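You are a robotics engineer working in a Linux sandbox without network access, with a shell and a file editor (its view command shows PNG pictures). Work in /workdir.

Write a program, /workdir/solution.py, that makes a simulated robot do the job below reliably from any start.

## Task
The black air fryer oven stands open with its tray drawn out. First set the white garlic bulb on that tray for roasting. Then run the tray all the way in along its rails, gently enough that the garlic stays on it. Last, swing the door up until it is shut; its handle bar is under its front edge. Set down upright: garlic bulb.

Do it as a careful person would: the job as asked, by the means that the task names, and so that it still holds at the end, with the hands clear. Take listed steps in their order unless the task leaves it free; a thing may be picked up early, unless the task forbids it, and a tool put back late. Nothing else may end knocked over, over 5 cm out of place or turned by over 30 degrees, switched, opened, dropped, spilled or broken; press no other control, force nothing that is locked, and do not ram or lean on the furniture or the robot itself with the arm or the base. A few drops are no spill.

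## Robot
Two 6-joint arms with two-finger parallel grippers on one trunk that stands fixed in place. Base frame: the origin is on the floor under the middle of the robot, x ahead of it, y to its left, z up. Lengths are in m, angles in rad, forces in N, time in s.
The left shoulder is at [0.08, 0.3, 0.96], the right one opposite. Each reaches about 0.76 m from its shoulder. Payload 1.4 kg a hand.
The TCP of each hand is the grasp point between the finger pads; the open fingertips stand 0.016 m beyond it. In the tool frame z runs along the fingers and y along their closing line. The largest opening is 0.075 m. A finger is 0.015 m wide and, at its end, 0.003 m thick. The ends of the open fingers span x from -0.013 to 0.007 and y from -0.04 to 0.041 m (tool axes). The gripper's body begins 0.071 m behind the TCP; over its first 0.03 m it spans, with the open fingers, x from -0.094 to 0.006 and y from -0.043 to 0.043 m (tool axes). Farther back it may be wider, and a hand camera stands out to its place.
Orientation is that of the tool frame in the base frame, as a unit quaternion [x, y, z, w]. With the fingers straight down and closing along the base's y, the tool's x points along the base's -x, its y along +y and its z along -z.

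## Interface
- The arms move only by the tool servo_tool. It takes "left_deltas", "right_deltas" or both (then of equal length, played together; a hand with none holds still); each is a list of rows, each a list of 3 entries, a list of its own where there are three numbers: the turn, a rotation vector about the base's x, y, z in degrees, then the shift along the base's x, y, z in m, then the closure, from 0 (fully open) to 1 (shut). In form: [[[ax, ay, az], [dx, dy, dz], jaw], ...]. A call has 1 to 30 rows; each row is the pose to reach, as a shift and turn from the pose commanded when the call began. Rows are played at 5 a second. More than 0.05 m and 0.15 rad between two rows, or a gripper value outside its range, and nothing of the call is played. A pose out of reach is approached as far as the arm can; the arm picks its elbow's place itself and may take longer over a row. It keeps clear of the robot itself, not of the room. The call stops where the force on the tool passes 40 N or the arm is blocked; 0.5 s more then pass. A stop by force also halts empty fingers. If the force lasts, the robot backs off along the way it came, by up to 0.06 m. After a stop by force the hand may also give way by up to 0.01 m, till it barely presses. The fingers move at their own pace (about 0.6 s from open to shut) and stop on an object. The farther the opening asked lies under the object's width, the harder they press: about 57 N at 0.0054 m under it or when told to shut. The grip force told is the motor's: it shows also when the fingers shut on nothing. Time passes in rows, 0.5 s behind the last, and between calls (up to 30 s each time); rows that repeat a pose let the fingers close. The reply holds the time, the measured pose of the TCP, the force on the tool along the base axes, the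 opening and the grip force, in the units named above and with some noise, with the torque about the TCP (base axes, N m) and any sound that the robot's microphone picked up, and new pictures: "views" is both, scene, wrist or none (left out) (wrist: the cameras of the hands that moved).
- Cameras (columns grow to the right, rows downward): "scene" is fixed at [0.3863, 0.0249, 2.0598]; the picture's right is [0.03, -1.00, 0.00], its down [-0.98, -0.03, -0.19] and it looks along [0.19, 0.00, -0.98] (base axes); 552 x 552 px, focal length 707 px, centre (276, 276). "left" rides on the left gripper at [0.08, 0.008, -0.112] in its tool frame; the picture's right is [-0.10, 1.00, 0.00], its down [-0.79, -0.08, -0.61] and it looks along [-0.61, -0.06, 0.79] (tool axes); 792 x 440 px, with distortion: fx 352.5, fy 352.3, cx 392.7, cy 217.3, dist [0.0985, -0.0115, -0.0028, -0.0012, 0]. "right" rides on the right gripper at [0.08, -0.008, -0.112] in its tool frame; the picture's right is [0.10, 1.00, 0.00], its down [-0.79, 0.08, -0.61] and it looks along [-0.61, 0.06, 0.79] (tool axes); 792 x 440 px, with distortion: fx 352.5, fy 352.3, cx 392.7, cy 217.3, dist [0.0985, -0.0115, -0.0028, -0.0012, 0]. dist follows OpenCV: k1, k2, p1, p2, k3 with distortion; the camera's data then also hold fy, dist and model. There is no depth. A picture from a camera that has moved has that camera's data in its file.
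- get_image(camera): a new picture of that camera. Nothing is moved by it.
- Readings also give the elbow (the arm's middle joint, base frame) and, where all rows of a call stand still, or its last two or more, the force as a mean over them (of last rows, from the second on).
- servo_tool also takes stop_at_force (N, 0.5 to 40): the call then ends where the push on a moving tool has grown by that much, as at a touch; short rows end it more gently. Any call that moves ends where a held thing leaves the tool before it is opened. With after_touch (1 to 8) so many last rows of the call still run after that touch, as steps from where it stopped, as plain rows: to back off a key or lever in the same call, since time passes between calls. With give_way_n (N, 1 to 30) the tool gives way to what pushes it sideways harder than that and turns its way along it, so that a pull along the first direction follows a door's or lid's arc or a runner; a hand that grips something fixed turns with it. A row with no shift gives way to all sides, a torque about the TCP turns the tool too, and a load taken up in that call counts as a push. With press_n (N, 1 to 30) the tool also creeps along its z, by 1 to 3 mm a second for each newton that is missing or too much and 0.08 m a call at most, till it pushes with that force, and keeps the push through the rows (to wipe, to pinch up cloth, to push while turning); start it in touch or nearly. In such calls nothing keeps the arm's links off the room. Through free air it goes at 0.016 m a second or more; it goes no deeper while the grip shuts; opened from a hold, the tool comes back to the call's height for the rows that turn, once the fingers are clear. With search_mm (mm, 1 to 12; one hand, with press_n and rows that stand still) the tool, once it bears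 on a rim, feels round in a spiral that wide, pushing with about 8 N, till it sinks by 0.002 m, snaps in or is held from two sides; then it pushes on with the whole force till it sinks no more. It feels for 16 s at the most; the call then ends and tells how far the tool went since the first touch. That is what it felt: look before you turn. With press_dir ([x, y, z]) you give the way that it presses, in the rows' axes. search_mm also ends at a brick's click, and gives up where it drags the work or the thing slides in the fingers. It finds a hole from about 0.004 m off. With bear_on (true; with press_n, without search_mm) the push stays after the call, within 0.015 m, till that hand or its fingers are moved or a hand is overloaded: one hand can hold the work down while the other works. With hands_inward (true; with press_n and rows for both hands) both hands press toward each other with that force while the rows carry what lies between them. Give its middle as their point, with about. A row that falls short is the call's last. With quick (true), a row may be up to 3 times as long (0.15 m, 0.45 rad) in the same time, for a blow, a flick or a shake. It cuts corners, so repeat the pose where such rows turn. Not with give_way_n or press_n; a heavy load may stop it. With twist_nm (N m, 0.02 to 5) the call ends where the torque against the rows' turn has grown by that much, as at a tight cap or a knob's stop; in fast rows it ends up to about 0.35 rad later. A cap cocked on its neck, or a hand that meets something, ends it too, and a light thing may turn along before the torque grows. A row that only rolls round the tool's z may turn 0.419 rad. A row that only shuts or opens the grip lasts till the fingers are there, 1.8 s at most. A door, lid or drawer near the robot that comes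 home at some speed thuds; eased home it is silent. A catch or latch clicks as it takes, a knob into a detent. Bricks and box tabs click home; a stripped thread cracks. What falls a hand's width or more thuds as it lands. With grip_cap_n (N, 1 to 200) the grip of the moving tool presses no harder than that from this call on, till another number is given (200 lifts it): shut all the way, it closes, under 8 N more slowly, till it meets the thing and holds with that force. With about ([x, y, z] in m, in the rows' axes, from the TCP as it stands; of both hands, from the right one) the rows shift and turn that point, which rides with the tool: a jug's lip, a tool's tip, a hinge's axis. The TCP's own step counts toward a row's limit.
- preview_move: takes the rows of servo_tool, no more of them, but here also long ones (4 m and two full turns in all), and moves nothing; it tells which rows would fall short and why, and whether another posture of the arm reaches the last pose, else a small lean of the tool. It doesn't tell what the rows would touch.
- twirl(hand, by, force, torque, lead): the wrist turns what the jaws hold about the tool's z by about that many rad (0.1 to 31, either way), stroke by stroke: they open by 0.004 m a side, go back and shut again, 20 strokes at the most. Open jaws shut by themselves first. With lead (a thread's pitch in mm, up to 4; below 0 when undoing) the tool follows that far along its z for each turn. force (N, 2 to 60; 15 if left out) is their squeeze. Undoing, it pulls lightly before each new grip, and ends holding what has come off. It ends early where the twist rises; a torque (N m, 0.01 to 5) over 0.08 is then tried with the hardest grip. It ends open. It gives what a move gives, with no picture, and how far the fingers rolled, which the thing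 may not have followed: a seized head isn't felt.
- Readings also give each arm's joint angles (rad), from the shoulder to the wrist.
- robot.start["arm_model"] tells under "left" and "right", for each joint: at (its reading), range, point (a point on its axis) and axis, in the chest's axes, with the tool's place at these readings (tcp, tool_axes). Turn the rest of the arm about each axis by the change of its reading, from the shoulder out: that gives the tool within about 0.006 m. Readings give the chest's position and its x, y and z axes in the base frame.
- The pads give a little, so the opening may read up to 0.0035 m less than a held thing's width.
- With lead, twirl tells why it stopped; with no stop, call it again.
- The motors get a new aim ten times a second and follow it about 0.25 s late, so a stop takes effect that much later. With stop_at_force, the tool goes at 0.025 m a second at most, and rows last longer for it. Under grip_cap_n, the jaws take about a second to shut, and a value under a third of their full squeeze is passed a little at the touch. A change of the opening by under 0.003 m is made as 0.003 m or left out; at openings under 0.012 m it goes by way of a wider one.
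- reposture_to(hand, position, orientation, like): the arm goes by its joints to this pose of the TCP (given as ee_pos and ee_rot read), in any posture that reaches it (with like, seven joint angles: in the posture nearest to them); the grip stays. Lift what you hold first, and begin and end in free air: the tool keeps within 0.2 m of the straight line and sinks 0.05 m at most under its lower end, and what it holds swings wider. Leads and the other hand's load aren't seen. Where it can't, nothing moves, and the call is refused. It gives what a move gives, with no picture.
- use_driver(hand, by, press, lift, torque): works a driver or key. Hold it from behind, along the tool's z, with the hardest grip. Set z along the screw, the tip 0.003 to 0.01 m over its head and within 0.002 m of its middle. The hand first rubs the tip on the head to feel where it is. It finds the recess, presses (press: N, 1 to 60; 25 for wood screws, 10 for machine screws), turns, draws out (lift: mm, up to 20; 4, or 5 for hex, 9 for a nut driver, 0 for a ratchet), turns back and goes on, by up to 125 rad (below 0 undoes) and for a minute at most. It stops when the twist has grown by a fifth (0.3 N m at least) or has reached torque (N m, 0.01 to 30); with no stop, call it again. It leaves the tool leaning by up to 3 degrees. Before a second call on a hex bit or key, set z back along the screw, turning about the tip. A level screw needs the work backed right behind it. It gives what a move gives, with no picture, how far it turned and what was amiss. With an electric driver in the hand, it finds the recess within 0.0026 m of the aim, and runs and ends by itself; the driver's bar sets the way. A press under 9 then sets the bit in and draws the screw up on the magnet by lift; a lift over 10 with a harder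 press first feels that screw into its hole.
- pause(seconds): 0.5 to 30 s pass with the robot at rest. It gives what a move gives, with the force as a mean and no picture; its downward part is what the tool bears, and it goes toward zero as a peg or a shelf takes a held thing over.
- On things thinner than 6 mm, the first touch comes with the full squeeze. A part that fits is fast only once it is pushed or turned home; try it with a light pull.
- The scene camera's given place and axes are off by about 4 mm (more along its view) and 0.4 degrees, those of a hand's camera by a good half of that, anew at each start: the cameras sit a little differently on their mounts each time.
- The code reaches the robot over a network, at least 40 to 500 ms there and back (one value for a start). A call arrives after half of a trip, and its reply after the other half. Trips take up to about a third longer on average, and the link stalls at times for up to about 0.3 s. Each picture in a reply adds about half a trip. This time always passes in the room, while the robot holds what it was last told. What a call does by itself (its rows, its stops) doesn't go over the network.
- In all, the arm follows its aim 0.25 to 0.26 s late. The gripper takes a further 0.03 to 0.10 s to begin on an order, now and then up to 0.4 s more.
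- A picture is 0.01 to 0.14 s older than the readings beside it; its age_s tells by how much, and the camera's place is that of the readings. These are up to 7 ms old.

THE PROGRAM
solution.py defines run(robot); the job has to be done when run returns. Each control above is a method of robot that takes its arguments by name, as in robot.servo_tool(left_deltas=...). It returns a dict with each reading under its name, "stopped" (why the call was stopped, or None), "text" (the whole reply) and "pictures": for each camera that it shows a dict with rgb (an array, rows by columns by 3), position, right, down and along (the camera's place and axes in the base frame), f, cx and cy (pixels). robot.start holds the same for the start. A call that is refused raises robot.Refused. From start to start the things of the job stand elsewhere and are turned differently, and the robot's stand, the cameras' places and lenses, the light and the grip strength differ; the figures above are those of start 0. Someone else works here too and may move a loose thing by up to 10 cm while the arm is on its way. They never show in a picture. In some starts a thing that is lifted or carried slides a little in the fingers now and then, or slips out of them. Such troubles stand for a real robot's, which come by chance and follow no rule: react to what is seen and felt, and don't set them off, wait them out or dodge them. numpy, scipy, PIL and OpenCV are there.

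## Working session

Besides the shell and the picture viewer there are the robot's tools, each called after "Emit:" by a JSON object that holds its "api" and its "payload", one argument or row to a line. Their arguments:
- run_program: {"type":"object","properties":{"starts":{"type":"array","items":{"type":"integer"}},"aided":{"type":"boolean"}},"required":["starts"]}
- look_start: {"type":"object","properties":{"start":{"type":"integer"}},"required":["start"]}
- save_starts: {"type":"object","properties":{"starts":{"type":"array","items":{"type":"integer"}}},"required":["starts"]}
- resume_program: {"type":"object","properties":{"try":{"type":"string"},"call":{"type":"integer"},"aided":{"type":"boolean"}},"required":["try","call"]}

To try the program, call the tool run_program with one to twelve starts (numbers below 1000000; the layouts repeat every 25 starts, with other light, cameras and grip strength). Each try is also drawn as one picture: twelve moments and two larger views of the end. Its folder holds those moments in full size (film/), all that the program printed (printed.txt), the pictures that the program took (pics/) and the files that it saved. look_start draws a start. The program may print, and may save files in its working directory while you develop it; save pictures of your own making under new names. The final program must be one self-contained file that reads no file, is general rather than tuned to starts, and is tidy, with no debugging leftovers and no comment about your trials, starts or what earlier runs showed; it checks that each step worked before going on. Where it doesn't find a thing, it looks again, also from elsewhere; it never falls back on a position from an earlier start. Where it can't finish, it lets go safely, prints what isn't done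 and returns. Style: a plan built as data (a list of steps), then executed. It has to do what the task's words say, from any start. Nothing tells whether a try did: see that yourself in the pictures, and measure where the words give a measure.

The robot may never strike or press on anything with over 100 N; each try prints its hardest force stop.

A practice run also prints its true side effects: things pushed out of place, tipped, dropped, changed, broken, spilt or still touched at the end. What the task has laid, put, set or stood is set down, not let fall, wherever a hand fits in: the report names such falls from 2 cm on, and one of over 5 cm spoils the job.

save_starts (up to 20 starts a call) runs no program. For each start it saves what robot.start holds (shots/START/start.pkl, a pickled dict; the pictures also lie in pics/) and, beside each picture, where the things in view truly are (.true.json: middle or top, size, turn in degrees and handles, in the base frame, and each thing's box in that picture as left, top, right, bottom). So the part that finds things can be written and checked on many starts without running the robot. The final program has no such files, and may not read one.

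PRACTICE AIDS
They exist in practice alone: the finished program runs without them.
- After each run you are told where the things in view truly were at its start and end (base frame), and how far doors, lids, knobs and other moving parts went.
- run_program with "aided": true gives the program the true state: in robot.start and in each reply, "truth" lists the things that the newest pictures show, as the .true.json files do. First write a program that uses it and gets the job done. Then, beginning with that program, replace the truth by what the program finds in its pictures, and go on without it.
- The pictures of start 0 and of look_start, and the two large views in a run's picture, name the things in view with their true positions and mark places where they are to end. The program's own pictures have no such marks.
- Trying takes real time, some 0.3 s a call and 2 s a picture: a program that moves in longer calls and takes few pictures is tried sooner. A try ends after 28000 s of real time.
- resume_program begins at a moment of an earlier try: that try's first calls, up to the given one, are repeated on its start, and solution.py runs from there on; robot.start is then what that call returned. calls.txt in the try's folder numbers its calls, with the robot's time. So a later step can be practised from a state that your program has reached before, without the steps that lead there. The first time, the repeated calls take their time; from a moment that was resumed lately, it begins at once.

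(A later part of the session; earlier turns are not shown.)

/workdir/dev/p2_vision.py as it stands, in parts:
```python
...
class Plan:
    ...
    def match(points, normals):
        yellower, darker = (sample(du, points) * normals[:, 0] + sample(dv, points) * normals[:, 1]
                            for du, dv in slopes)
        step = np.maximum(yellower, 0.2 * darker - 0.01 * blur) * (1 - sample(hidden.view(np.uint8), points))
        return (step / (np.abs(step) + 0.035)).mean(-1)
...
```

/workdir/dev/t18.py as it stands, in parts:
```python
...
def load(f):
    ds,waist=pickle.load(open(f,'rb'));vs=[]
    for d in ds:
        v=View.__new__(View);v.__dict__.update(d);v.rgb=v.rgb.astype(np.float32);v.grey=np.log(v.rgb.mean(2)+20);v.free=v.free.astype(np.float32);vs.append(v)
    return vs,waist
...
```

Emit:
{"api": "resume_program", "payload": {
  "try": "024_start37",
  "call": 37,
  "aided": true
}}

```text
start 37: the program ran to its end; ended at 117 s after 34 calls; force stops 3, the hardest at 40 N; side effects: garlic is still touched; picture: runs/027_start37/film.png
truly, at the start (base frame, m): garlic bulb middle [0.659, -0.124, 0.943], turned 3.0 degrees; air fryer oven tray top [0.745, 0.17, 0.993], turned -90.0 degrees; air fryer oven tray middle [0.745, 0.17, 0.993], slid to 0.17 (shut 0.0, open 0.17); air fryer oven door middle [0.642, 0.17, 0.948], turned to 81.8 degrees (shut 0.0, open 88.0); hulled strawberry middle [0.567, -0.28, 0.932], turned -180.0 degrees; fruit tartlet middle [0.53, 0.4, 0.933]; snack tray middle [0.585, 0.43, 0.925], turned -176.0 degrees; fruit tartlet middle [0.6, 0.43, 0.933]; fruit tartlet middle [0.63, 0.351, 0.932]; fruit tartlet middle [0.63, 0.51, 0.933]; can drawer middle [0.744, -0.11, 0.746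], slid to 0.0 (shut 0.0, open 0.432)
truly, at the end (base frame, m): garlic bulb middle [0.581, -0.02, 1.08], turned 26.0 degrees; air fryer oven tray top [0.745, 0.17, 0.993], turned -90.0 degrees; air fryer oven tray middle [0.745, 0.17, 0.993], slid to 0.17 (shut 0.0, open 0.17); air fryer oven door middle [0.642, 0.17, 0.948], turned to 81.9 degrees (shut 0.0, open 88.0); hulled strawberry middle [0.567, -0.28, 0.932], turned -180.0 degrees; air fryer oven dial middle [0.769, 0.26, 1.245], turned to 0.0 degrees (shut 0.0, open 270.0); can drawer middle [0.744, -0.11, 0.746], slid to 0.0 (shut 0.0, open 0.432); fruit tartlet middle [0.63, 0.351, 0.932]; air fryer oven middle [0.925, 0.17, 1.109], turned -90.0 degrees; fruit tartlet middle [0.53, 0.4, 0.933]
truly, parts that move: air fryer oven tray slides from 0 (shut) to 170 (open) mm: 170 at the start, 170 to 170 on the way, 170 at the end; air fryer oven door turns from 0 (shut) to 88 (open) degrees: 81.8 at the start, 81.8 to 81.9 on the way, 81.9 at the end; can drawer slides from 0 (shut) to 432 (open) mm: 0 at the start, 0 to 0 on the way, 0 at the end; air fryer oven dial turns from 0 (shut) to 270 (open) degrees: 0 at the start, 0 to 0 on the way, 0 at the end
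ad [ 22.5  11.3 -34.1] 6  
('step', 3) 103.0 [0.777, 0.738, 0.0, 0.878, 0.377, 1.96, 0.365] lag [ -2.6  -2.4 -54.7] pitch 22.3 29.9 [-4.3, 4.6, -2.2] true-read [ 22.8  10.2 -33. ] 8  
('step', 4) 104.2 [0.777, 0.763, 0.0, 0.799, 0.447, 1.96, 0.365] lag [ -1.7  -3.2 -46.9] pitch 23.1 29.9 [-9.3, 10.8, -6.2] true-read [ 22.1  10.9 -33.5] 7  
('step', 5) 105.2 [0.777, 0.771, 0.0, 0.724, 0.508, 1.958, 0.365] lag [  0.7  -3.5 -49.9] pitch 22.8 29.9 [-7.7, 9.6, -6.1] true-read [ 19.9  10.6 -34.1] 8  
('step', 6) 106.3 [0.771, 0.791, 0.0, 0.644, 0.571, 1.955, 0.363] lag [  2.2  -1.1 -48.7] pitch 23.0 30.0 [-11.5, 10.6, -8.2] true-read [ 16.5  10.6 -40.7] 7  
('step', 7) 107.3 [0.756, 0.791, 0.0, 0.613, 0.607, 1.943, 0.358] lag [  0.3   0.3 -43.9] pitch 23.3 30.0 [-5.2, 4.6, -6.0] true-read [ 16.2  10.  -37. ] 7  
('step', 8) 108.3 [0.738, 0.78, 0.0, 0.581, 0.656, 1.929, 0.351] lag [  0.8   0.3 -43. ] pitch 23.9 30.0 [-8.1, 7.9, -4.8] true-read [ 14.8  10.9 -41.1] 6  
('step', 9) 109.3 [0.719, 0.771, 0.0, 0.562, 0.693, 1.915, 0.342] lag [ -0.1  -0.  -37.3] pitch 24.5 30.1 [-8.1, 7.5, -7.2] true-read [ 13.6  11.2 -38.3] 6  
('step', 10) 110.5 [0.695, 0.754, 0.0, 0.531, 0.726, 1.894, 0.332] lag [  0.3  -0.9 -45.1] pitch 23.7 30.1 [-0.7, -1.2, -2.1] true-read [ 12.3  10.4 -40.3] 6  
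('step', 11) 111.6 [0.672, 0.752, 0.0, 0.508, 0.752, 1.874, 0.318] lag [ -0.5  -0.1 -42.1] pitch 24.1 30.1 [-7.3, 4.4, -5.9] true-read [ 10.4  10.8 -41.7] 6  
('step', 12) 113.0 [0.649, 0.784, 0.0, 0.508, 0.808, 1.855, 0.309] lag [0. 0. 0.] pitch 28.9 28.9 [1.0, -2.3, -1.6] true-read [  7.9  13.2 -40.9] 1 stopped in row 1 (left hand): the force on the tool passed its limit at 40 N (the readings are from after the stop); the commanded pose is now the measured one 
('step', 13) 114.0 [0.625, 0.775, 0.0, 0.515, 0.798, 1.836, 0.298] lag [-0.9  1.2 -9.7] pitch 28.4 30.1 [6.2, -3.6, 2.6] true-read [  8.4  11.5 -39.9] 1  
end 114.0 [0.625, 0.775, 0.0, 0.515, 0.798, 1.836, 0.298] lag [-0.9  1.2 -9.7] pitch 28.4 30.1 [6.2, -3.6, 2.6] true-read [  8.4  11.5 -39.9] 1  
end 115.0 [0.625, 0.775, 0.0, 0.515, 0.798, 1.836, 0.298] lag [-1.   1.1 -9.6] pitch 28.4 30.1 [3.8, -3.5, 0.3] true-read [  8.3  11.4 -39.8] 1  
end 116.0 [0.625, 0.775, 0.0, 0.515, 0.798, 1.836, 0.298] lag [-1.   1.  -9.7] pitch 28.4 30.1 [3.6, -2.1, 0.8] true-read [  8.3  11.3 -39.9] 1  
end 117.0 [0.625, 0.775, 0.0, 0.515, 0.798, 1.836, 0.298] lag [-1.   1.  -9.8] pitch 28.4 30.1 [3.3, -2.5, 0.7] true-read [  8.3  11.3 -40. ] 1
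```

```bash
cd /workdir; cut -c1-230 runs/027_start37/printed.txt | head -22; python3 - <<'E'
import pickle
s=pickle.load(open('/workdir/shots/37/start.pkl','rb'))
print(s['arm_model']['left'])
E
```

```text
[(0, [-2.58309, 3.01942]), (1, [-1.53589, 2.05949]), (2, [0.0, 0.0]), (3, [0.03491, 3.05433]), (4, [-1.53589, 1.53589]), (5, [0.03491, 3.10669]), (6, [-2.05949, 2.05949])]
0 69.5 [0.777, 0.826, 0.0, 1.002, 0.314, 1.948, 0.377] lag [0. 0. 0.] pitch 30.3 30.3 [-3.1, 4.3, 0.4] true-read [ 18.4  11.7 -29.8] 1  
9 73.7 [0.737, 0.883, 0.0, 0.517, 0.773, 1.922, 0.356] lag [0. 0. 0.] pitch 32.1 32.1 [-2.9, 1.1, -3.1] true-read [  4.7  20.7 -66.4] 7 stopped in row 9 (left hand): the arm was blocked; the commanded pose is now the measured one 
9 74.7 [0.737, 0.878, 0.0, 0.534, 0.766, 1.922, 0.356] lag [ 0.2 -0.4  3.5] pitch 32.4 32.1 [-12.5, 11.4, -11.0] true-read [  7.9  17.3 -38.9] 3  
9 75.7 [0.737, 0.878, 0.0, 0.536, 0.766, 1.922, 0.356] lag [ 0.2 -0.4  3.6] pitch 32.4 32.1 [-14.0, 12.1, -11.4] true-read [  7.9  17.3 -38.8] 3  
9 76.7 [0.737, 0.878, 0.0, 0.536, 0.766, 1.922, 0.356] lag [ 0.2 -0.5  3.6] pitch 32.4 32.1 [-12.5, 11.2, -10.5] true-read [  7.9  17.2 -38.8] 3  
9 77.9 [0.737, 0.878, 0.0, 0.536, 0.766, 1.922, 0.356] lag [ 0.2 -0.5  3.6] pitch 32.4 32.1 [-12.5, 11.3, -11.0] true-read [  7.9  17.2 -38.8] 3  
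9 78.9 [0.737, 0.878, 0.0, 0.536, 0.766, 1.922, 0.356] lag [ 0.2 -0.5  3.6] pitch 32.4 32.1 [-12.5, 12.0, -10.5] true-read [  7.9  18.2 -38.8] 3  
   back 80.0 [0.737, 0.888, 0.0, 0.56, 0.775, 1.922, 0.358] lag [0. 0. 0.] pitch 34.7 34.7 [10.0, -10.1, 4.2] true-read [ 10.3  16.9 -27.1] 4 stopped in row 2 (left hand): the force on the tool passed its limit at 40 N (the readin
13 84.7 [0.654, 0.845, 0.0, 0.541, 0.881, 1.855, 0.314] lag [0. 0. 0.] pitch 38.1 38.1 [5.1, -4.0, -2.2] true-read [  4.1  17.7 -45.8] 10 stopped in row 16 (left hand): the force on the tool passed its limit at 40 N (the readings 
13 85.8 [0.653, 0.812, 0.0, 0.536, 0.841, 1.855, 0.314] lag [ -3.4   1.5 -27.3] pitch 34.0 38.1 [10.9, -9.2, 5.0] true-read [  8.7  13.2 -38.1] 4  
13 86.8 [0.653, 0.812, 0.0, 0.543, 0.841, 1.855, 0.314] lag [ -3.3   1.5 -25.3] pitch 34.1 38.1 [10.2, -8.9, 4.4] true-read [  8.8  14.2 -38.1] 5  
13 87.9 [0.653, 0.812, 0.0, 0.543, 0.841, 1.855, 0.314] lag [ -3.2   1.5 -25.4] pitch 34.2 38.1 [9.7, -7.9, 3.8] true-read [  8.9  14.2 -38.2] 5  
13 88.9 [0.653, 0.812, 0.0, 0.543, 0.841, 1.855, 0.314] lag [ -3.2   1.4 -25.5] pitch 34.2 38.1 [9.4, -8.0, 3.7] true-read [  8.9  14.1 -37.3] 5  
13 89.9 [0.653, 0.812, 0.0, 0.543, 0.841, 1.855, 0.314] lag [ -3.2   1.4 -25.6] pitch 34.2 38.1 [8.9, -8.0, 3.8] true-read [  8.9  14.1 -37.4] 5  
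   back 98.3 [0.777, 0.757, 0.0, 1.045, 0.244, 1.96, 0.363] lag [ -2.9  -1.4 -32.3] pitch 25.1 30.3 [3.3, -3.6, -0.9] true-read [ 21.8  11.3 -34.1] 5  
('step', 0) 99.3 [0.778, 0.757, 0.0, 1.045, 0.244, 1.962, 0.363] lag [ -2.4  -0.9 -32.4] pitch 25.1 30.3 [4.2, -5.2, 0.5] true-read [ 22.2  11.8 -34.2] 5  
('step', 1) 100.5 [0.778, 0.75, 0.0, 1.026, 0.271, 1.962, 0.365] lag [ -2.1  -1.4 -29.9] pitch 25.1 30.1 [0.2, 0.6, -3.6] true-read [ 22.1  11.4 -33.8] 5  
('step', 2) 101.5 [0.777, 0.745, 0.0, 0.969, 0.314, 1.96, 0.365] lag [ -3.   -1.8 -35.7] pitch 24.1 30.0 [-1.0, 0.6, -2.6] true-read [ 22.5  11.3 -34.1] 6  
('step', 3) 103.0 [0.777, 0.738, 0.0, 0.878, 0.377, 1.96, 0.365] lag [ -2.6  -2.4 -54.7] pitch 22.3 29.9 [-4.3, 4.6, -2.2] true-read [ 22.8  10.2 -33. ] 8  
('step', 4) 104.2 [0.777, 0.763, 0.0, 0.799, 0.447, 1.96, 0.365] lag [ -1.7  -3.2 -46.9] pitch 23.1 29.9 [-9.3, 10.8, -6.2] true-read [ 22.1  10.9 -33.5] 7  
('step', 5) 105.2 [0.777, 0.771, 0.0, 0.724, 0.508, 1.958, 0.365] lag [  0.7  -3.5 -49.9] pitch 22.8 29.9 [-7.7, 9.6, -6.1] true-read [ 19.9  10.6 -34.1] 8  
{'at': [-0.00035, 0.13893, 0.0, 2.06787, 0.93061, 1.58162, -0.00175], 'range': [[-2.58309, 3.01942], [-1.53589, 2.05949], [0.0, 0.0], [0.03491, 3.05433], [-1.53589, 1.53589], [0.03491, 3.10669], [-2.05949, 2.05949]], 'point': [[0.06, 0.3, -0.0409], [0.08, 0.3, 0.0], [0.08, 0.3, 0.0], [0.1166, 0.3, 0.2615], [0.3493, 0.3001, 0.1642], [0.3891, 0.3001, 0.0903], [0.3498, 0.3005, 0.0549]], 'axis': [[0.0, 0.0, -1.0], [-0.0003, 1.0, 0.0], [0.0, 0.0, 0.0], [-0.0003, 1.0, 0.0], [-0.0003, 1.0, 0.0], [1.0, 0.0003, 0.0041], [-0.0041, -0.0108, 0.9999]], 'slides': [False, False, False, False, False, False, False], 'tcp': [0.3063, 0.3019, -0.0763], 'tool_axes': [[-1.0, 0.0014, -0.0041], [0.0014, 0.9999, 0.0108], [0.0041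, 0.0108, -0.9999]]}
```

```bash
cd /workdir/dev; cat > t16.py <<'E'
import pickle,glob,re
for f in sorted(glob.glob('../runs/01[67]*/log.pkl')+glob.glob('../runs/02[24]*/log.pkl')):
    L=pickle.load(open(f,'rb'));out=[];prev=-9
    for l in open(f[:-7]+'notes.txt'):
        m=re.match(r'\[(\d+)\] down \[(.*?)\] \[(.*?)\]',l)
        if m:
            i=int(m[1]);g=[t['centre'][2] for t in L[i][2].get('truth',[]) if t['name']=='garlic bulb']
            if i!=prev+1: out.append('\n   ')
            prev=i
            out.append(f"{float(m[2].split()[2]):.0f}/{float(m[3].split()[2]):.1f}/{(g[0]*1000-943)%80 if g else -1:.0f}")
    print(f[8:19],' '.join(out).replace('\n   ',' || '))
E
python3 t16.py | cut -c1-330
```

```text
016_start26  ||  9/3.3/7 5/3.8/3 4/0.7/3 2/-1.1/1 1/-4.3/0 1/-8.1/0  ||  1/0.8/2 0/-2.7/2 0/-6.7/2
016_start27  ||  10/-0.0/9 8/-1.8/7 4/-2.4/3 2/-4.6/1 1/-6.9/0 0/-10.4/0  ||  8/6.6/8 4/6.6/3 1/5.7/80 0/2.2/80 -0/-1.5/80 -0/-5.5/80 -0/-9.1/80
016_start29  ||  -2/4.3/1 -3/0.8/1 -3/-2.9/1 -3/-6.6/1
016_start31  ||  11/0.5/14 10/-2.5/13 6/-2.6/9 3/-3.1/5 -2/-2.4/0 -2/-5.8/0 -3/-9.5/0  ||  -3/7.4/1 -3/4.0/1 -4/0.6/80 -4/-3.2/80 -4/-6.9/80
016_start32  ||  19/-17.2/0  ||  12/-2.2/10 9/-2.7/7 5/-2.5/3 2/-3.5/0 2/-7.5/0  ||  2/16.4/1 2/12.3/1 1/8.7/1 1/5.2/80 -0/2.2/80 -1/-1.5/80 -0/-5.7/80 -1/-9.4/80
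016_start35  ||  8/3.4/9 6/1.3/7 3/-0.1/4 0/-1.6/2 -1/-4.4/1 -2/-7.1/0 -2/-10.8/0  ||  1/-0.5/80 1/-4.5/80 2/-8.9/80
016_start36  ||  10/-0.6/9 8/-2.5/7 4/-2.3/3 0/-2.9/0 0/-6.8/0  ||  7/0.9/1 6/-1.5/79 1/-1.2/75 -2/-2.2/72 -4/-4.0/70 -5/-7.0/69 -5/-10.8/69  ||  2/-0.4/1 1/-4.2/1 1/-8.0/1  ||  1/6.1/80 1/2.5/80 0/-1.3/80 1/-5.6/80 1/-9.6/80
016_start37  ||  12/-0.8/12 9/-1.2/9 6/-2.5/7 4/-4.5/5 -0/-4.1/0 -1/-7.4/0  ||  5/-2.8/80 4/-6.2/1
016_start38  ||  12/-10.9/80
016_start39  ||  5/-2.9/6 2/-3.1/2 -1/-4.5/0 -1/-8.3/0  ||  -0/7.1/80 -1/3.4/80 -1/-0.9/80 -1/-4.5/80 -1/-8.4/80
017_start28  ||  -2/1.9/1 -3/-1.9/1 -3/-5.6/1 -3/-9.7/80
017_start32  ||  11/0.3/10 8/-0.4/7 5/-1.6/4 2/-3.1/2 0/-4.9/0 -0/-8.5/0  ||  8/-0.2/73 6/-2.8/71 4/-4.7/70 5/-9.1/70  ||  4/-4.5/0 4/-8.5/0  ||  2/-10.7/80
017_start36  ||  12/-1.1/11 8/-1.6/7 5/-2.7/4 1/-2.7/1 0/-5.9/0 0/-9.5/0  ||  1/-4.7/1 1/-8.3/1
017_start38  ||  12/-11.3/80
017_start41  ||  10/-3.6/11 6/-2.7/6 1/-2.6/2 -1/-4.4/0 -1/-7.9/0  ||  1/0.5/80 0/-3.3/80 0/-6.9/80
017_start44 
022_start13  ||  3/2.5/80 2/-1.0/80 2/-5.0/80 2/-9.2/80
022_start19  ||  5/7.6/0 4/3.9/0 4/0.0/0 4/-3.6/0 3/-7.3/0  ||  2/-5.3/69 2/-8.8/69  ||  12/-4.1/8 7/-3.5/3 4/-5.0/1 4/-8.9/1  ||  -2/2.0/80 -3/-1.4/80 -3/-5.3/80 -2/-9.6/80
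022_start32  ||  11/-0.8/9 8/-1.5/5 6/-4.3/4 2/-4.0/0 2/-8.0/0  ||  -0/-0.2/80 0/-4.5/80 -1/-7.5/80 -1/-11.2/80
022_start36  ||  8/2.8/7 7/-0.1/6 6/-2.8/5 1/-2.3/0 1/-6.3/0  ||  -4/3.8/80 -3/-0.6/80 -4/-4.2/80 -4/-7.5/80
022_start37  ||  12/-0.5/12 9/-1.4/9 7/-3.5/7 3/-3.9/4 0/-4.5/0 -0/-8.3/0  ||  2/-2.0/80 2/-5.5/80 1/-8.8/80
024_start27  ||  12/-0.9/13 11/-4.0/12 7/-3.7/9 1/-2.1/2 -1/-3.4/0 -2/-6.7/0  ||  5/12.8/6 0/13.8/1 -0/10.1/80 -0/6.5/80 -1/2.8/80 -1/-0.9/80 -2/-4.3/80 -2/-8.2/80
024_start37  ||  11/1.2/11 10/-1.4/10 8/-4.1/8 3/-2.7/3 -1/-3.3/0 -1/-7.0/0  ||  19/-16.1/15  ||  1/-16.3/69  ||  1/7.7/69 0/4.2/69 -0/0.4/69 -0/-3.3/69 -1/-7.0/69  ||  4/-5.9/1 3/-9.6/1
024_start38  ||  4/12.5/80 3/8.7/80 3/5.5/80 2/1.7/80 3/-2.5/80 3/-6.4/80
024_start39  ||  4/-3.9/4 0/-3.8/0 0/-7.7/0  ||  -1/13.2/80 -1/9.2/80 -1/5.5/80 -1/1.6/80 -2/-2.2/80 -2/-5.9/80 -2/-10.0/80
```

```bash
cd /workdir/dev; ls; wc -l p*.py; cat p1_base.py p3_hand.py
```

```text
a1.py
a10.py
a11.py
a12.py
a13.py
a2.py
a3.py
a4.py
a5.py
a6.py
a7.py
a8.py
a9.py
build.py
c1.py
c2.py
c3.py
c4.py
c5.py
c6.py
c7.py
crop.py
dbg.py
e1.py
e2.py
e3.py
e4.py
e5.py
e6.py
e7.py
e8.py
errs.pkl
fits.pkl
kin.py
lay.py
lg.py
lg2.py
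lg3.py
lib0.py
mont.py
p1_base.py
p2_v1.py
p2_vision.py
p3_hand.py
p3_v3.py
p3_v4.py
p4_plan.py
p4_v3.py
p5_old.py
p5_steps.py
p5_v2.py
p5_v3.py
p5_v4.py
p5_v5.py
t1.py
t10.py
t11.py
t12.py
t13.py
t14.py
t15.py
t16.py
t17.py
t18.py
t19.py
t2.py
t3.py
t4.py
t5.py
t6.py
t7.py
t8.py
t9.py
tv.py
vis0.py
   160 p1_base.py
   331 p2_v1.py
   356 p2_vision.py
   250 p3_hand.py
   193 p3_v3.py
   241 p3_v4.py
   187 p4_plan.py
   175 p4_v3.py
   273 p5_old.py
   375 p5_steps.py
   322 p5_v2.py
   359 p5_v3.py
   365 p5_v4.py
   373 p5_v5.py
  3960 total
"""Set the garlic on the air fryer's tray, run the tray in and shut the door.

The scene camera gives the layout. The hands are read several degrees and
millimetres off, so before each fine move a hand's own camera corrects it: its
turn from the kitchen's straight edges, its place from the outline of the oven
or of the garlic.
"""
from collections import namedtuple
from copy import copy
from dataclasses import dataclass, field, replace
from itertools import cycle, product

import cv2
import numpy as np
from scipy import ndimage
from scipy.optimize import least_squares, minimize
from scipy.spatial.transform import Rotation

X, Y, Z = np.eye(3)

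# Sizes of the things (m). Oven axes: from the counter under the middle of the
# hinge, x into the oven, y to the left, z up.
COUNTER_Z, COUNTER_EDGE, COUNTER_END = 0.914, -0.299, -0.56
HINGE_Z = 0.020
DOOR_OPEN = np.radians(81.8)
DOOR_LENGTH, DOOR_HALF_WIDTH = 0.254, 0.174
DOOR_INNER, DOOR_OUTER = -0.003, 0.008
WINDOW_TOP, WINDOW_HALF_WIDTH = 0.224, 0.144
BAR_ALONG, BAR_OUT, BAR_HALF_LENGTH, BAR_RADIUS = 0.2363, 0.043, 0.0995, 0.0065
TRAY_FRONT, TRAY_DEPTH, TRAY_HALF_WIDTH, TRAY_TRAVEL = -0.148, 0.243, 0.1525, 0.17
TRAY_BOTTOM, TRAY_FLOOR, TRAY_RIM = 0.076, 0.079, 0.094
OVEN_DEPTH, OVEN_HALF_WIDTH, OVEN_HEIGHT = 0.33, 0.182, 0.39
GARLIC_RINGS = np.array([[0.012, 0.0], [0.025, 0.013], [0.024, 0.028],
                         [0.0065, 0.044], [0.003, 0.057]])
GARLIC_WAIST = 0.021
GARLIC_TILTS = np.arange(60, 125, 16)  # degrees from upright: from lying on its belly to leaning on its stem

FULL_OPENING = 0.075
GRIP_FORCE = 20
CAMERA = np.array([0.08, 0.0, -0.112])

# The edges of a finger that its camera sees, in tool axes, y from the pad's face.
FINGER_LINES = ([[0.0037, 0.0047, 0.018], [0.0037, 0.0076, -0.002], [0.0037, 0.019, -0.032],
                 [0.0037, 0.026, -0.049], [0.0037, 0.025, -0.058]],
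                [[-0.0113, 0.0, 0.01], [-0.0382, 0.0, -0.03]])


Pose = namedtuple("Pose", "position axes")
Bulb = namedtuple("Bulb", "waist axis match", defaults=(Z, 0.0))


class Trouble(Exception):
    """A step that cannot be completed."""


def unit(v):
    return v / np.linalg.norm(v, axis=-1, keepdims=True)


def dot(a, b):
    return (a * b).sum(-1)


def turn(vector):
    return Rotation.from_rotvec(vector).as_matrix()


def turn_vector(matrix):
    return Rotation.from_matrix(matrix).as_rotvec()


def mean_pose(poses):
    positions, axes = zip(*poses)
    return Pose(np.mean(positions, 0), Rotation.from_matrix(np.array(axes)).mean().as_matrix())


def grid(*axes):
    return np.stack(np.meshgrid(*axes, indexing="ij"), -1).reshape(-1, len(axes))


def span(limit, step):
    return step * np.arange(-round(limit / step), round(limit / step) + 1)


def heading(v):
    return np.degrees(np.arctan2(v[1], v[0]))


def attitude(yaw, pitch, roll=0.0):
    """Tool axes for fingers that point along yaw and down by pitch (degrees)."""
    angles = np.stack(np.broadcast_arrays(yaw, pitch, roll), -1)
    return Rotation.from_euler("ZYX", angles, degrees=True).as_matrix() @ np.array([-Z, Y, X]).T


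def tipped_axis(way, tilt):
    """The axis of a garlic that is tilted toward this heading (degrees)."""
    return attitude(way, tilt - 90)[..., 2]


def tilt_of(axis):
    return np.degrees(np.arccos(np.clip(axis[..., 2], -1, 1)))


def waist_height(tilt):
    """How high the middle of a garlic's waist lies when it rests tilted so (degrees)."""
    radii, heights = GARLIC_RINGS.T
    return max(radii * np.sin(np.radians(tilt)) - (heights - GARLIC_WAIST) * np.cos(np.radians(tilt)))


def finger_shape(side, opening):
    """Corners of one finger, in tool axes."""
    return np.array([[x, side * (opening / 2 + t), z]
                     for z, back, thickness in ((0.016, 0.005, 0.004), (0.0, 0.018, 0.007), (-0.05, 0.052, 0.026),
                                                (-0.068, 0.052, 0.025))
                     for x in (0.005, -back) for t in (0.0, thickness)])


@dataclass
class Oven:
    origin: np.ndarray
    yaw: float = 0.0
    door: float = DOOR_OPEN
    tray_in: float = 0.0

    @property
    def axes(self):
        return turn(self.yaw * Z)

    def world(self, points):
        return self.origin + np.asarray(points, float) @ self.axes.T

    def local(self, points):
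        return (np.asarray(points, float) - self.origin) @ self.axes

    def on_door(self, along, y, out, angle=None):
        """The point so far up the door from its hinge and out from its plane."""
        angle = self.door if angle is None else angle
        s, c = np.sin(angle), np.cos(angle)
        return self.world(np.transpose([-along * s - out * c, y, HINGE_Z + along * c - out * s]))

    def on_tray(self, back, y, z):
        """The point so far behind the tray's front rim."""
        return self.world([TRAY_FRONT + self.tray_in + back, y, z])

    def floor_at(self, point):
        """The height of what lies under a point: the tray, the open door or the counter."""
        x, y, _ = self.local(point)
        if 0 < x - TRAY_FRONT - self.tray_in < TRAY_DEPTH and abs(y) < TRAY_HALF_WIDTH:
            return COUNTER_Z + TRAY_FLOOR
        if -DOOR_LENGTH < x < 0 and abs(y) < DOOR_HALF_WIDTH:
            return self.on_door(-x, y, DOOR_INNER)[2]
        return COUNTER_Z

    def resting(self, eye, seen):
        """Where on a line of sight the waist of a garlic rests."""
        points = (eye + (seen - eye) * (COUNTER_Z + GARLIC_WAIST + height - eye[2]) / (seen[2] - eye[2])
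                  for height in np.linspace(TRAY_FLOOR, 0, 80))
        return next(point for point in points if point[2] - GARLIC_WAIST < self.floor_at(point) + 1e-4)


# ---------------------------------------------------------------- hands

def block(low, high, count):
    return grid(*[np.linspace(*limits, n) for *limits, n in zip(low, high, count)])


def hand_shape(opening):
    """Points on the fingers, the gripper's body, the camera and the wrist, in tool axes."""
    fingers = np.concatenate([finger_shape(side, opening).reshape(4, 4, 3) for side in (-1, 1)], 1)
    return np.concatenate([fingers.reshape(-1, 3), (fingers[1] + fingers[2]) / 2,
                           block((-0.094, -0.043, -0.1), (0.006, 0.043, -0.071), (3, 4, 2)),
                           block((0.03, 0, -0.115), (0.06, 0, -0.115), (2, 1, 1)),
                           block((0.08, -0.02, -0.126), (0.106, 0.02, -0.108), (2, 3, 2)),
                           block((-0.085, -0.04, -0.26), (0.0, 0.04, -0.13), (2, 3, 5))])


def posture_axes(angles):
    """The tool's axes at the arm's angles that Hand.posture gives."""
    way, forearm, bend, swing, roll = np.moveaxis(angles, -1, 0)
    wrist = Rotation.from_euler("YZX", np.stack([forearm + bend, swing, roll], -1), degrees=True).as_matrix()
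    return turn(np.radians(way)[..., None] * Z) @ wrist @ attitude(0, 0)


class Hand:
    """One arm, moved in the scene camera's frame with the errors of its readings taken out.

    The errors are those of the six joints, and a further turn and shift of the tool.
    A Kalman filter learns them from what the hand's camera sees.
    """
    WRIST = np.array([-0.044, 0.0, -0.166])
    WRIST_LINK = 0.074
    LIMITS = np.array([[-140, -180, -69, -72, -114], [140, 180, 98, 72, 114]])
    DOUBTS = np.r_[np.radians([1.5, 4, 4.5, 5, 2.5, 3, 0.3, 0.3, 0.3]), 0.01, 0.01, 0.003]
    TURN_DRIFT = np.radians(np.repeat([0, 0.4, 0], [6, 3, 3]))
    SHIFT_DRIFT = np.repeat([0, 0.003], [9, 3])

    def __init__(self, robot, name):
        self.robot, self.name, self.reply = robot, name, robot.start
        self.aim = self.home = self.reading
        self.closure = 0.0
        joints = np.array(robot.start["arm_model"][name]["point"]) + robot.start["chest position"]
        self.column = np.r_[joints[0, :2], joints[1, 2]]
        self.shoulder_out = np.linalg.norm(joints[1] - self.column)
        self.length = np.linalg.norm(joints[3] - joints[1]) + np.linalg.norm(joints[4] - joints[3])
        view = View(robot.start["pictures"][name])
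        view.move(self.aim.axes.T, self.aim.position, -self.aim.position)
        self.mount = -align_edges(view, finger_edges(self.opening), (0.007, 0.007, 0.009), 0.001)[0]
        self.forget()

    @property
    def reading(self):
        return Pose(np.array(self.reply[f"{self.name}_ee_pos"]),
                    Rotation.from_quat(self.reply[f"{self.name}_ee_rot"]).as_matrix())

    @property
    def pose(self):
        position, axes = self.reading
        twist = self.errors @ self.levers(position, axes, position)
        return Pose(position + twist[3:], turn(twist[:3]) @ axes)

    @property
    def position(self):
        return self.pose.position

    @property
    def axes(self):
        return self.pose.axes

    @property
    def lag(self):
        return self.aim.position - self.reading.position

    @property
    def opening(self):
        return self.reply[f"{self.name}_gripper_width"]

    def holds(self, least_width):
        return self.opening > least_width and self.reply[f"{self.name}_grip_force"] > 3

    # ---- the arm's geometry

    def as_read(self, position, axes):
        read = Pose(position, axes)
        for _ in range(2):
            twist = self.errors @ self.levers(*read, read.position)
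            read = Pose(position - twist[..., 3:], turn(-twist[..., :3]) @ axes)
        return read

    def posture(self, position, axes):
        """How much farther the arm could stretch at these commands, and its angles in degrees:
        its heading, the forearm's pitch, and the wrist's bend, swing and roll."""
        wrist = position + axes @ self.WRIST - self.column
        outward = unit(wrist * [1, 1, 0])
        side, fingers = np.cross(Z, outward), axes[..., 2]
        link = unit(fingers - side * dot(side, fingers)[..., None])
        under = np.cross(side, link)
        arm = wrist - self.WRIST_LINK * link - self.shoulder_out * outward
        stretch = np.linalg.norm(arm, axis=-1)
        forearm = np.arccos(np.minimum(stretch / self.length, 1)) - np.arcsin(arm[..., 2] / stretch)
        angles = [np.arctan2(outward[..., 1], outward[..., 0]), forearm,
                  np.arctan2(-link[..., 2], dot(link, outward)) - forearm, np.arcsin(dot(side, fingers)),
                  np.arctan2(-dot(axes[..., 1], under), dot(axes[..., 0], under))]
        return self.length - stretch, np.degrees(np.stack(angles, -1))

    def levers(self, position, axes, point):
        """For each error, how it turns the tool at these commands and shifts a point that rides with it."""
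        way, forearm, bend, _, _ = np.moveaxis(self.posture(position, axes)[1], -1, 0)
        link, wrist = attitude(way, forearm + bend), position + axes @ self.WRIST
        side, bend_at = link[..., 1], wrist - self.WRIST_LINK * link[..., 2]
        elbow = bend_at - self.length / 2 * attitude(way, forearm)[..., 2]
        hinges = [(Z, self.column), (side, self.column), (side, elbow), (side, bend_at),
                  (link[..., 0], wrist), (axes[..., 2], wrist), (X, position), (Y, position), (Z, position)]
        levers = np.zeros((*np.shape(way), 12, 6))
        levers[..., 9:, 3:] = np.eye(3)
        for index, (axis, place) in enumerate(hinges):
            levers[..., index, :3], levers[..., index, 3:] = axis, np.cross(axis, point - place)
        return levers

    def spare_reach(self, position, axes):
        """How much farther the arm could stretch at these poses; far below zero where the wrist can't bend so."""
        spare, angles = self.posture(*self.as_read(position, axes))
        return np.where(((self.LIMITS[0] < angles) & (angles < self.LIMITS[1])).all(-1), spare, -1.0)

    def within_reach(self, aim):
        position, axes = aim
        for _ in range(6):
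            spare, angles = self.posture(position, axes)
            axes = posture_axes((angles + np.clip(angles, *self.LIMITS)) / 2)
            position = position - max(0.004 - spare, 0) * unit((position - self.column) * [1, 1, 0])
        return Pose(position, axes)

    # ---- moving

    def play(self, aims, **options):
        """Command these poses, one a row. True if the arm got through them."""
        aims = self.path(map(self.within_reach, aims), 0.24, 0.72)
        for first in range(0, len(aims), 30):
            part = aims[first:first + 30]
            rows = [[np.degrees(turn_vector(aim.axes @ self.aim.axes.T)).tolist(),
                     (aim.position - self.aim.position).tolist(), self.closure] for aim in part]
            self.reply = self.robot.servo_tool(**{f"{self.name}_deltas": rows}, **options)
            self.aim = part[-1]
            if self.reply["stopped"] or "out of reach" in self.reply["text"]:
                self.aim = self.reading
                return False
        return True

    def path(self, goals, speed, turn_speed=0.6):
        """Commands, five a second, that lead through these goals."""
        aims, start = [], self.aim
        for goal in goals:
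            shift, twist = goal.position - start.position, turn_vector(goal.axes @ start.axes.T)
            unfold = np.radians(self.posture(*goal)[1][1] - self.posture(*start)[1][1])
            seconds = max(np.linalg.norm(shift) / speed, max(np.linalg.norm(twist), 1.5 * abs(unfold)) / turn_speed)
            rows = int(np.ceil(max(5 * seconds, 1)))
            aims += [Pose(start.position + part * shift, turn(part * twist) @ start.axes)
                     for part in np.arange(1, rows + 1) / rows]
            start = goal
        return aims

    def go(self, *poses, speed=0.15):
        """Move through poses in straight lines; start, corners and stop are rounded off, lest the arm swing."""
        aims = self.path([self.as_read(*pose) for pose in poses], speed)
        aims = [self.aim] * 2 + aims + aims[-1:] * 2
        return self.play(map(mean_pose, zip(aims, aims[1:], aims[2:])))

    def nudge(self, shift, twist=np.zeros(3), speed=0.05):
        """Move on from the commanded pose, keeping the lead that overcomes the joints' friction."""
        goal = Pose(self.aim.position + shift, turn(twist) @ self.aim.axes)
        return self.play(self.path([goal], speed))

    def ease(self, position, axes, within=0.003):
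        """Bring the tool itself, which trails its command, to a pose close by.

        It closes in from one side, since the joints stick when they have to turn back.
        """
        for _ in range(4):
            shift, twist = position - self.position, turn_vector(axes @ self.axes.T)
            distance = np.linalg.norm(shift)
            if distance < within or np.linalg.norm(self.lag) > 0.02:
                break
            if distance > 0.015:
                self.nudge(shift * (1 - 0.007 / distance), twist)
            else:
                self.nudge(shift, twist * (np.linalg.norm(twist) > 0.06))

    def grip(self, opening, force=GRIP_FORCE, rows=3):
        """Move the fingers, evenly over some rows."""
        for closure in np.linspace(self.closure, 1 - opening / FULL_OPENING, rows + 1)[1:]:
            self.closure = float(closure)
            self.play([self.aim], grip_cap_n=force)

    # ---- seeing

    def hide_in(self, view):
        """Leave the whole arm out of the scene picture's fits."""
        shape = self.position + hand_shape(self.opening) @ self.axes.T
        for part in (shape[:40], shape[40:64], shape[64:78], shape[78:]):
            view.hide(part, 4)
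        wrist = self.position + self.axes @ self.WRIST
        view.hide(np.concatenate([end + block([-0.04] * 3, [0.04] * 3, [2] * 3)
                                  for end in (wrist, self.reply[f"{self.name}_elbow"])]), 4)

    def look(self):
        """A picture that agrees with the one before it: the readings don't show when the hand still swings."""
        views = []
        while len(views) < 2 or (len(views) < 7 and not views[-1].agrees_with(views[-2])):
            self.play([self.aim], views="wrist")
            views.append(self.view())
        if len(views) > 2: note('SWINGS', len(views))  #dbg
        return views[-1]

    def view(self):
        """The picture just taken by the hand's camera, placed as well as is now known."""
        position, axes = self.reading
        view = View(self.reply["pictures"][self.name])
        view.move(np.eye(3), position, axes @ self.mount)
        for part in (finger_shape(-1, self.opening), finger_shape(1, self.opening),
                     block((-0.09, -0.05, -0.1), (0.006, 0.05, -0.062), (2, 2, 2))):
            view.hide(position + part @ axes.T, 5)
        view.move(self.axes @ axes.T, position, self.position - position)
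        return view

    def correct(self, levers, miss, noise, drift=0.0):
        """One step of the filter: what these levers make of the errors is off by miss."""
        doubts = self.doubts + np.eye(12) * drift ** 2
        gain = doubts @ levers @ np.linalg.inv(levers.T @ doubts @ levers + noise)
        self.errors, self.doubts = self.errors + gain @ miss, doubts - gain @ levers.T @ doubts

    def forget(self):
        """Go back to what is known before any look: the fingertips are near their readings, but not their turn."""
        self.errors, self.doubts = np.zeros(12), np.diag(self.DOUBTS ** 2)
        levers = self.levers(*self.home, self.home.position)[:, 3:] * (self.SHIFT_DRIFT == 0)[:, None]
        self.correct(levers, np.zeros(3), 0.004 ** 2 * np.eye(3))

    def place(self, seen, expected, depth_doubt):
        """Take in that what the camera seems to see at one place is at another."""
        position, axes = self.reading
        depth = depth_doubt * (seen - position - axes @ CAMERA)
        self.correct(self.levers(position, axes, seen)[:, 3:], expected - seen,
                     0.001 ** 2 * np.eye(3) + np.outer(depth, depth), self.SHIFT_DRIFT)

    def level(self, oven, guess=None):
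        """Correct the hand's turn by the straight lines in the picture just taken, which is then given."""
        view, levers = guess or self.view(), self.levers(*self.reading, self.position)[:, :3]
        doubt = max(np.sqrt(np.diag(levers.T @ self.doubts @ levers).max()), np.radians(2))
        miss = turn_vector(turn(room_tilt(view, oven, doubt)) @ view.axes @ self.view().axes.T)
        note('level', self.name, 'doubt', np.degrees(doubt), 'miss', np.degrees(miss).round(1))  #dbg
        self.correct(levers, miss, np.radians(0.3) ** 2 * np.eye(3), self.TURN_DRIFT)
        return self.view()
```

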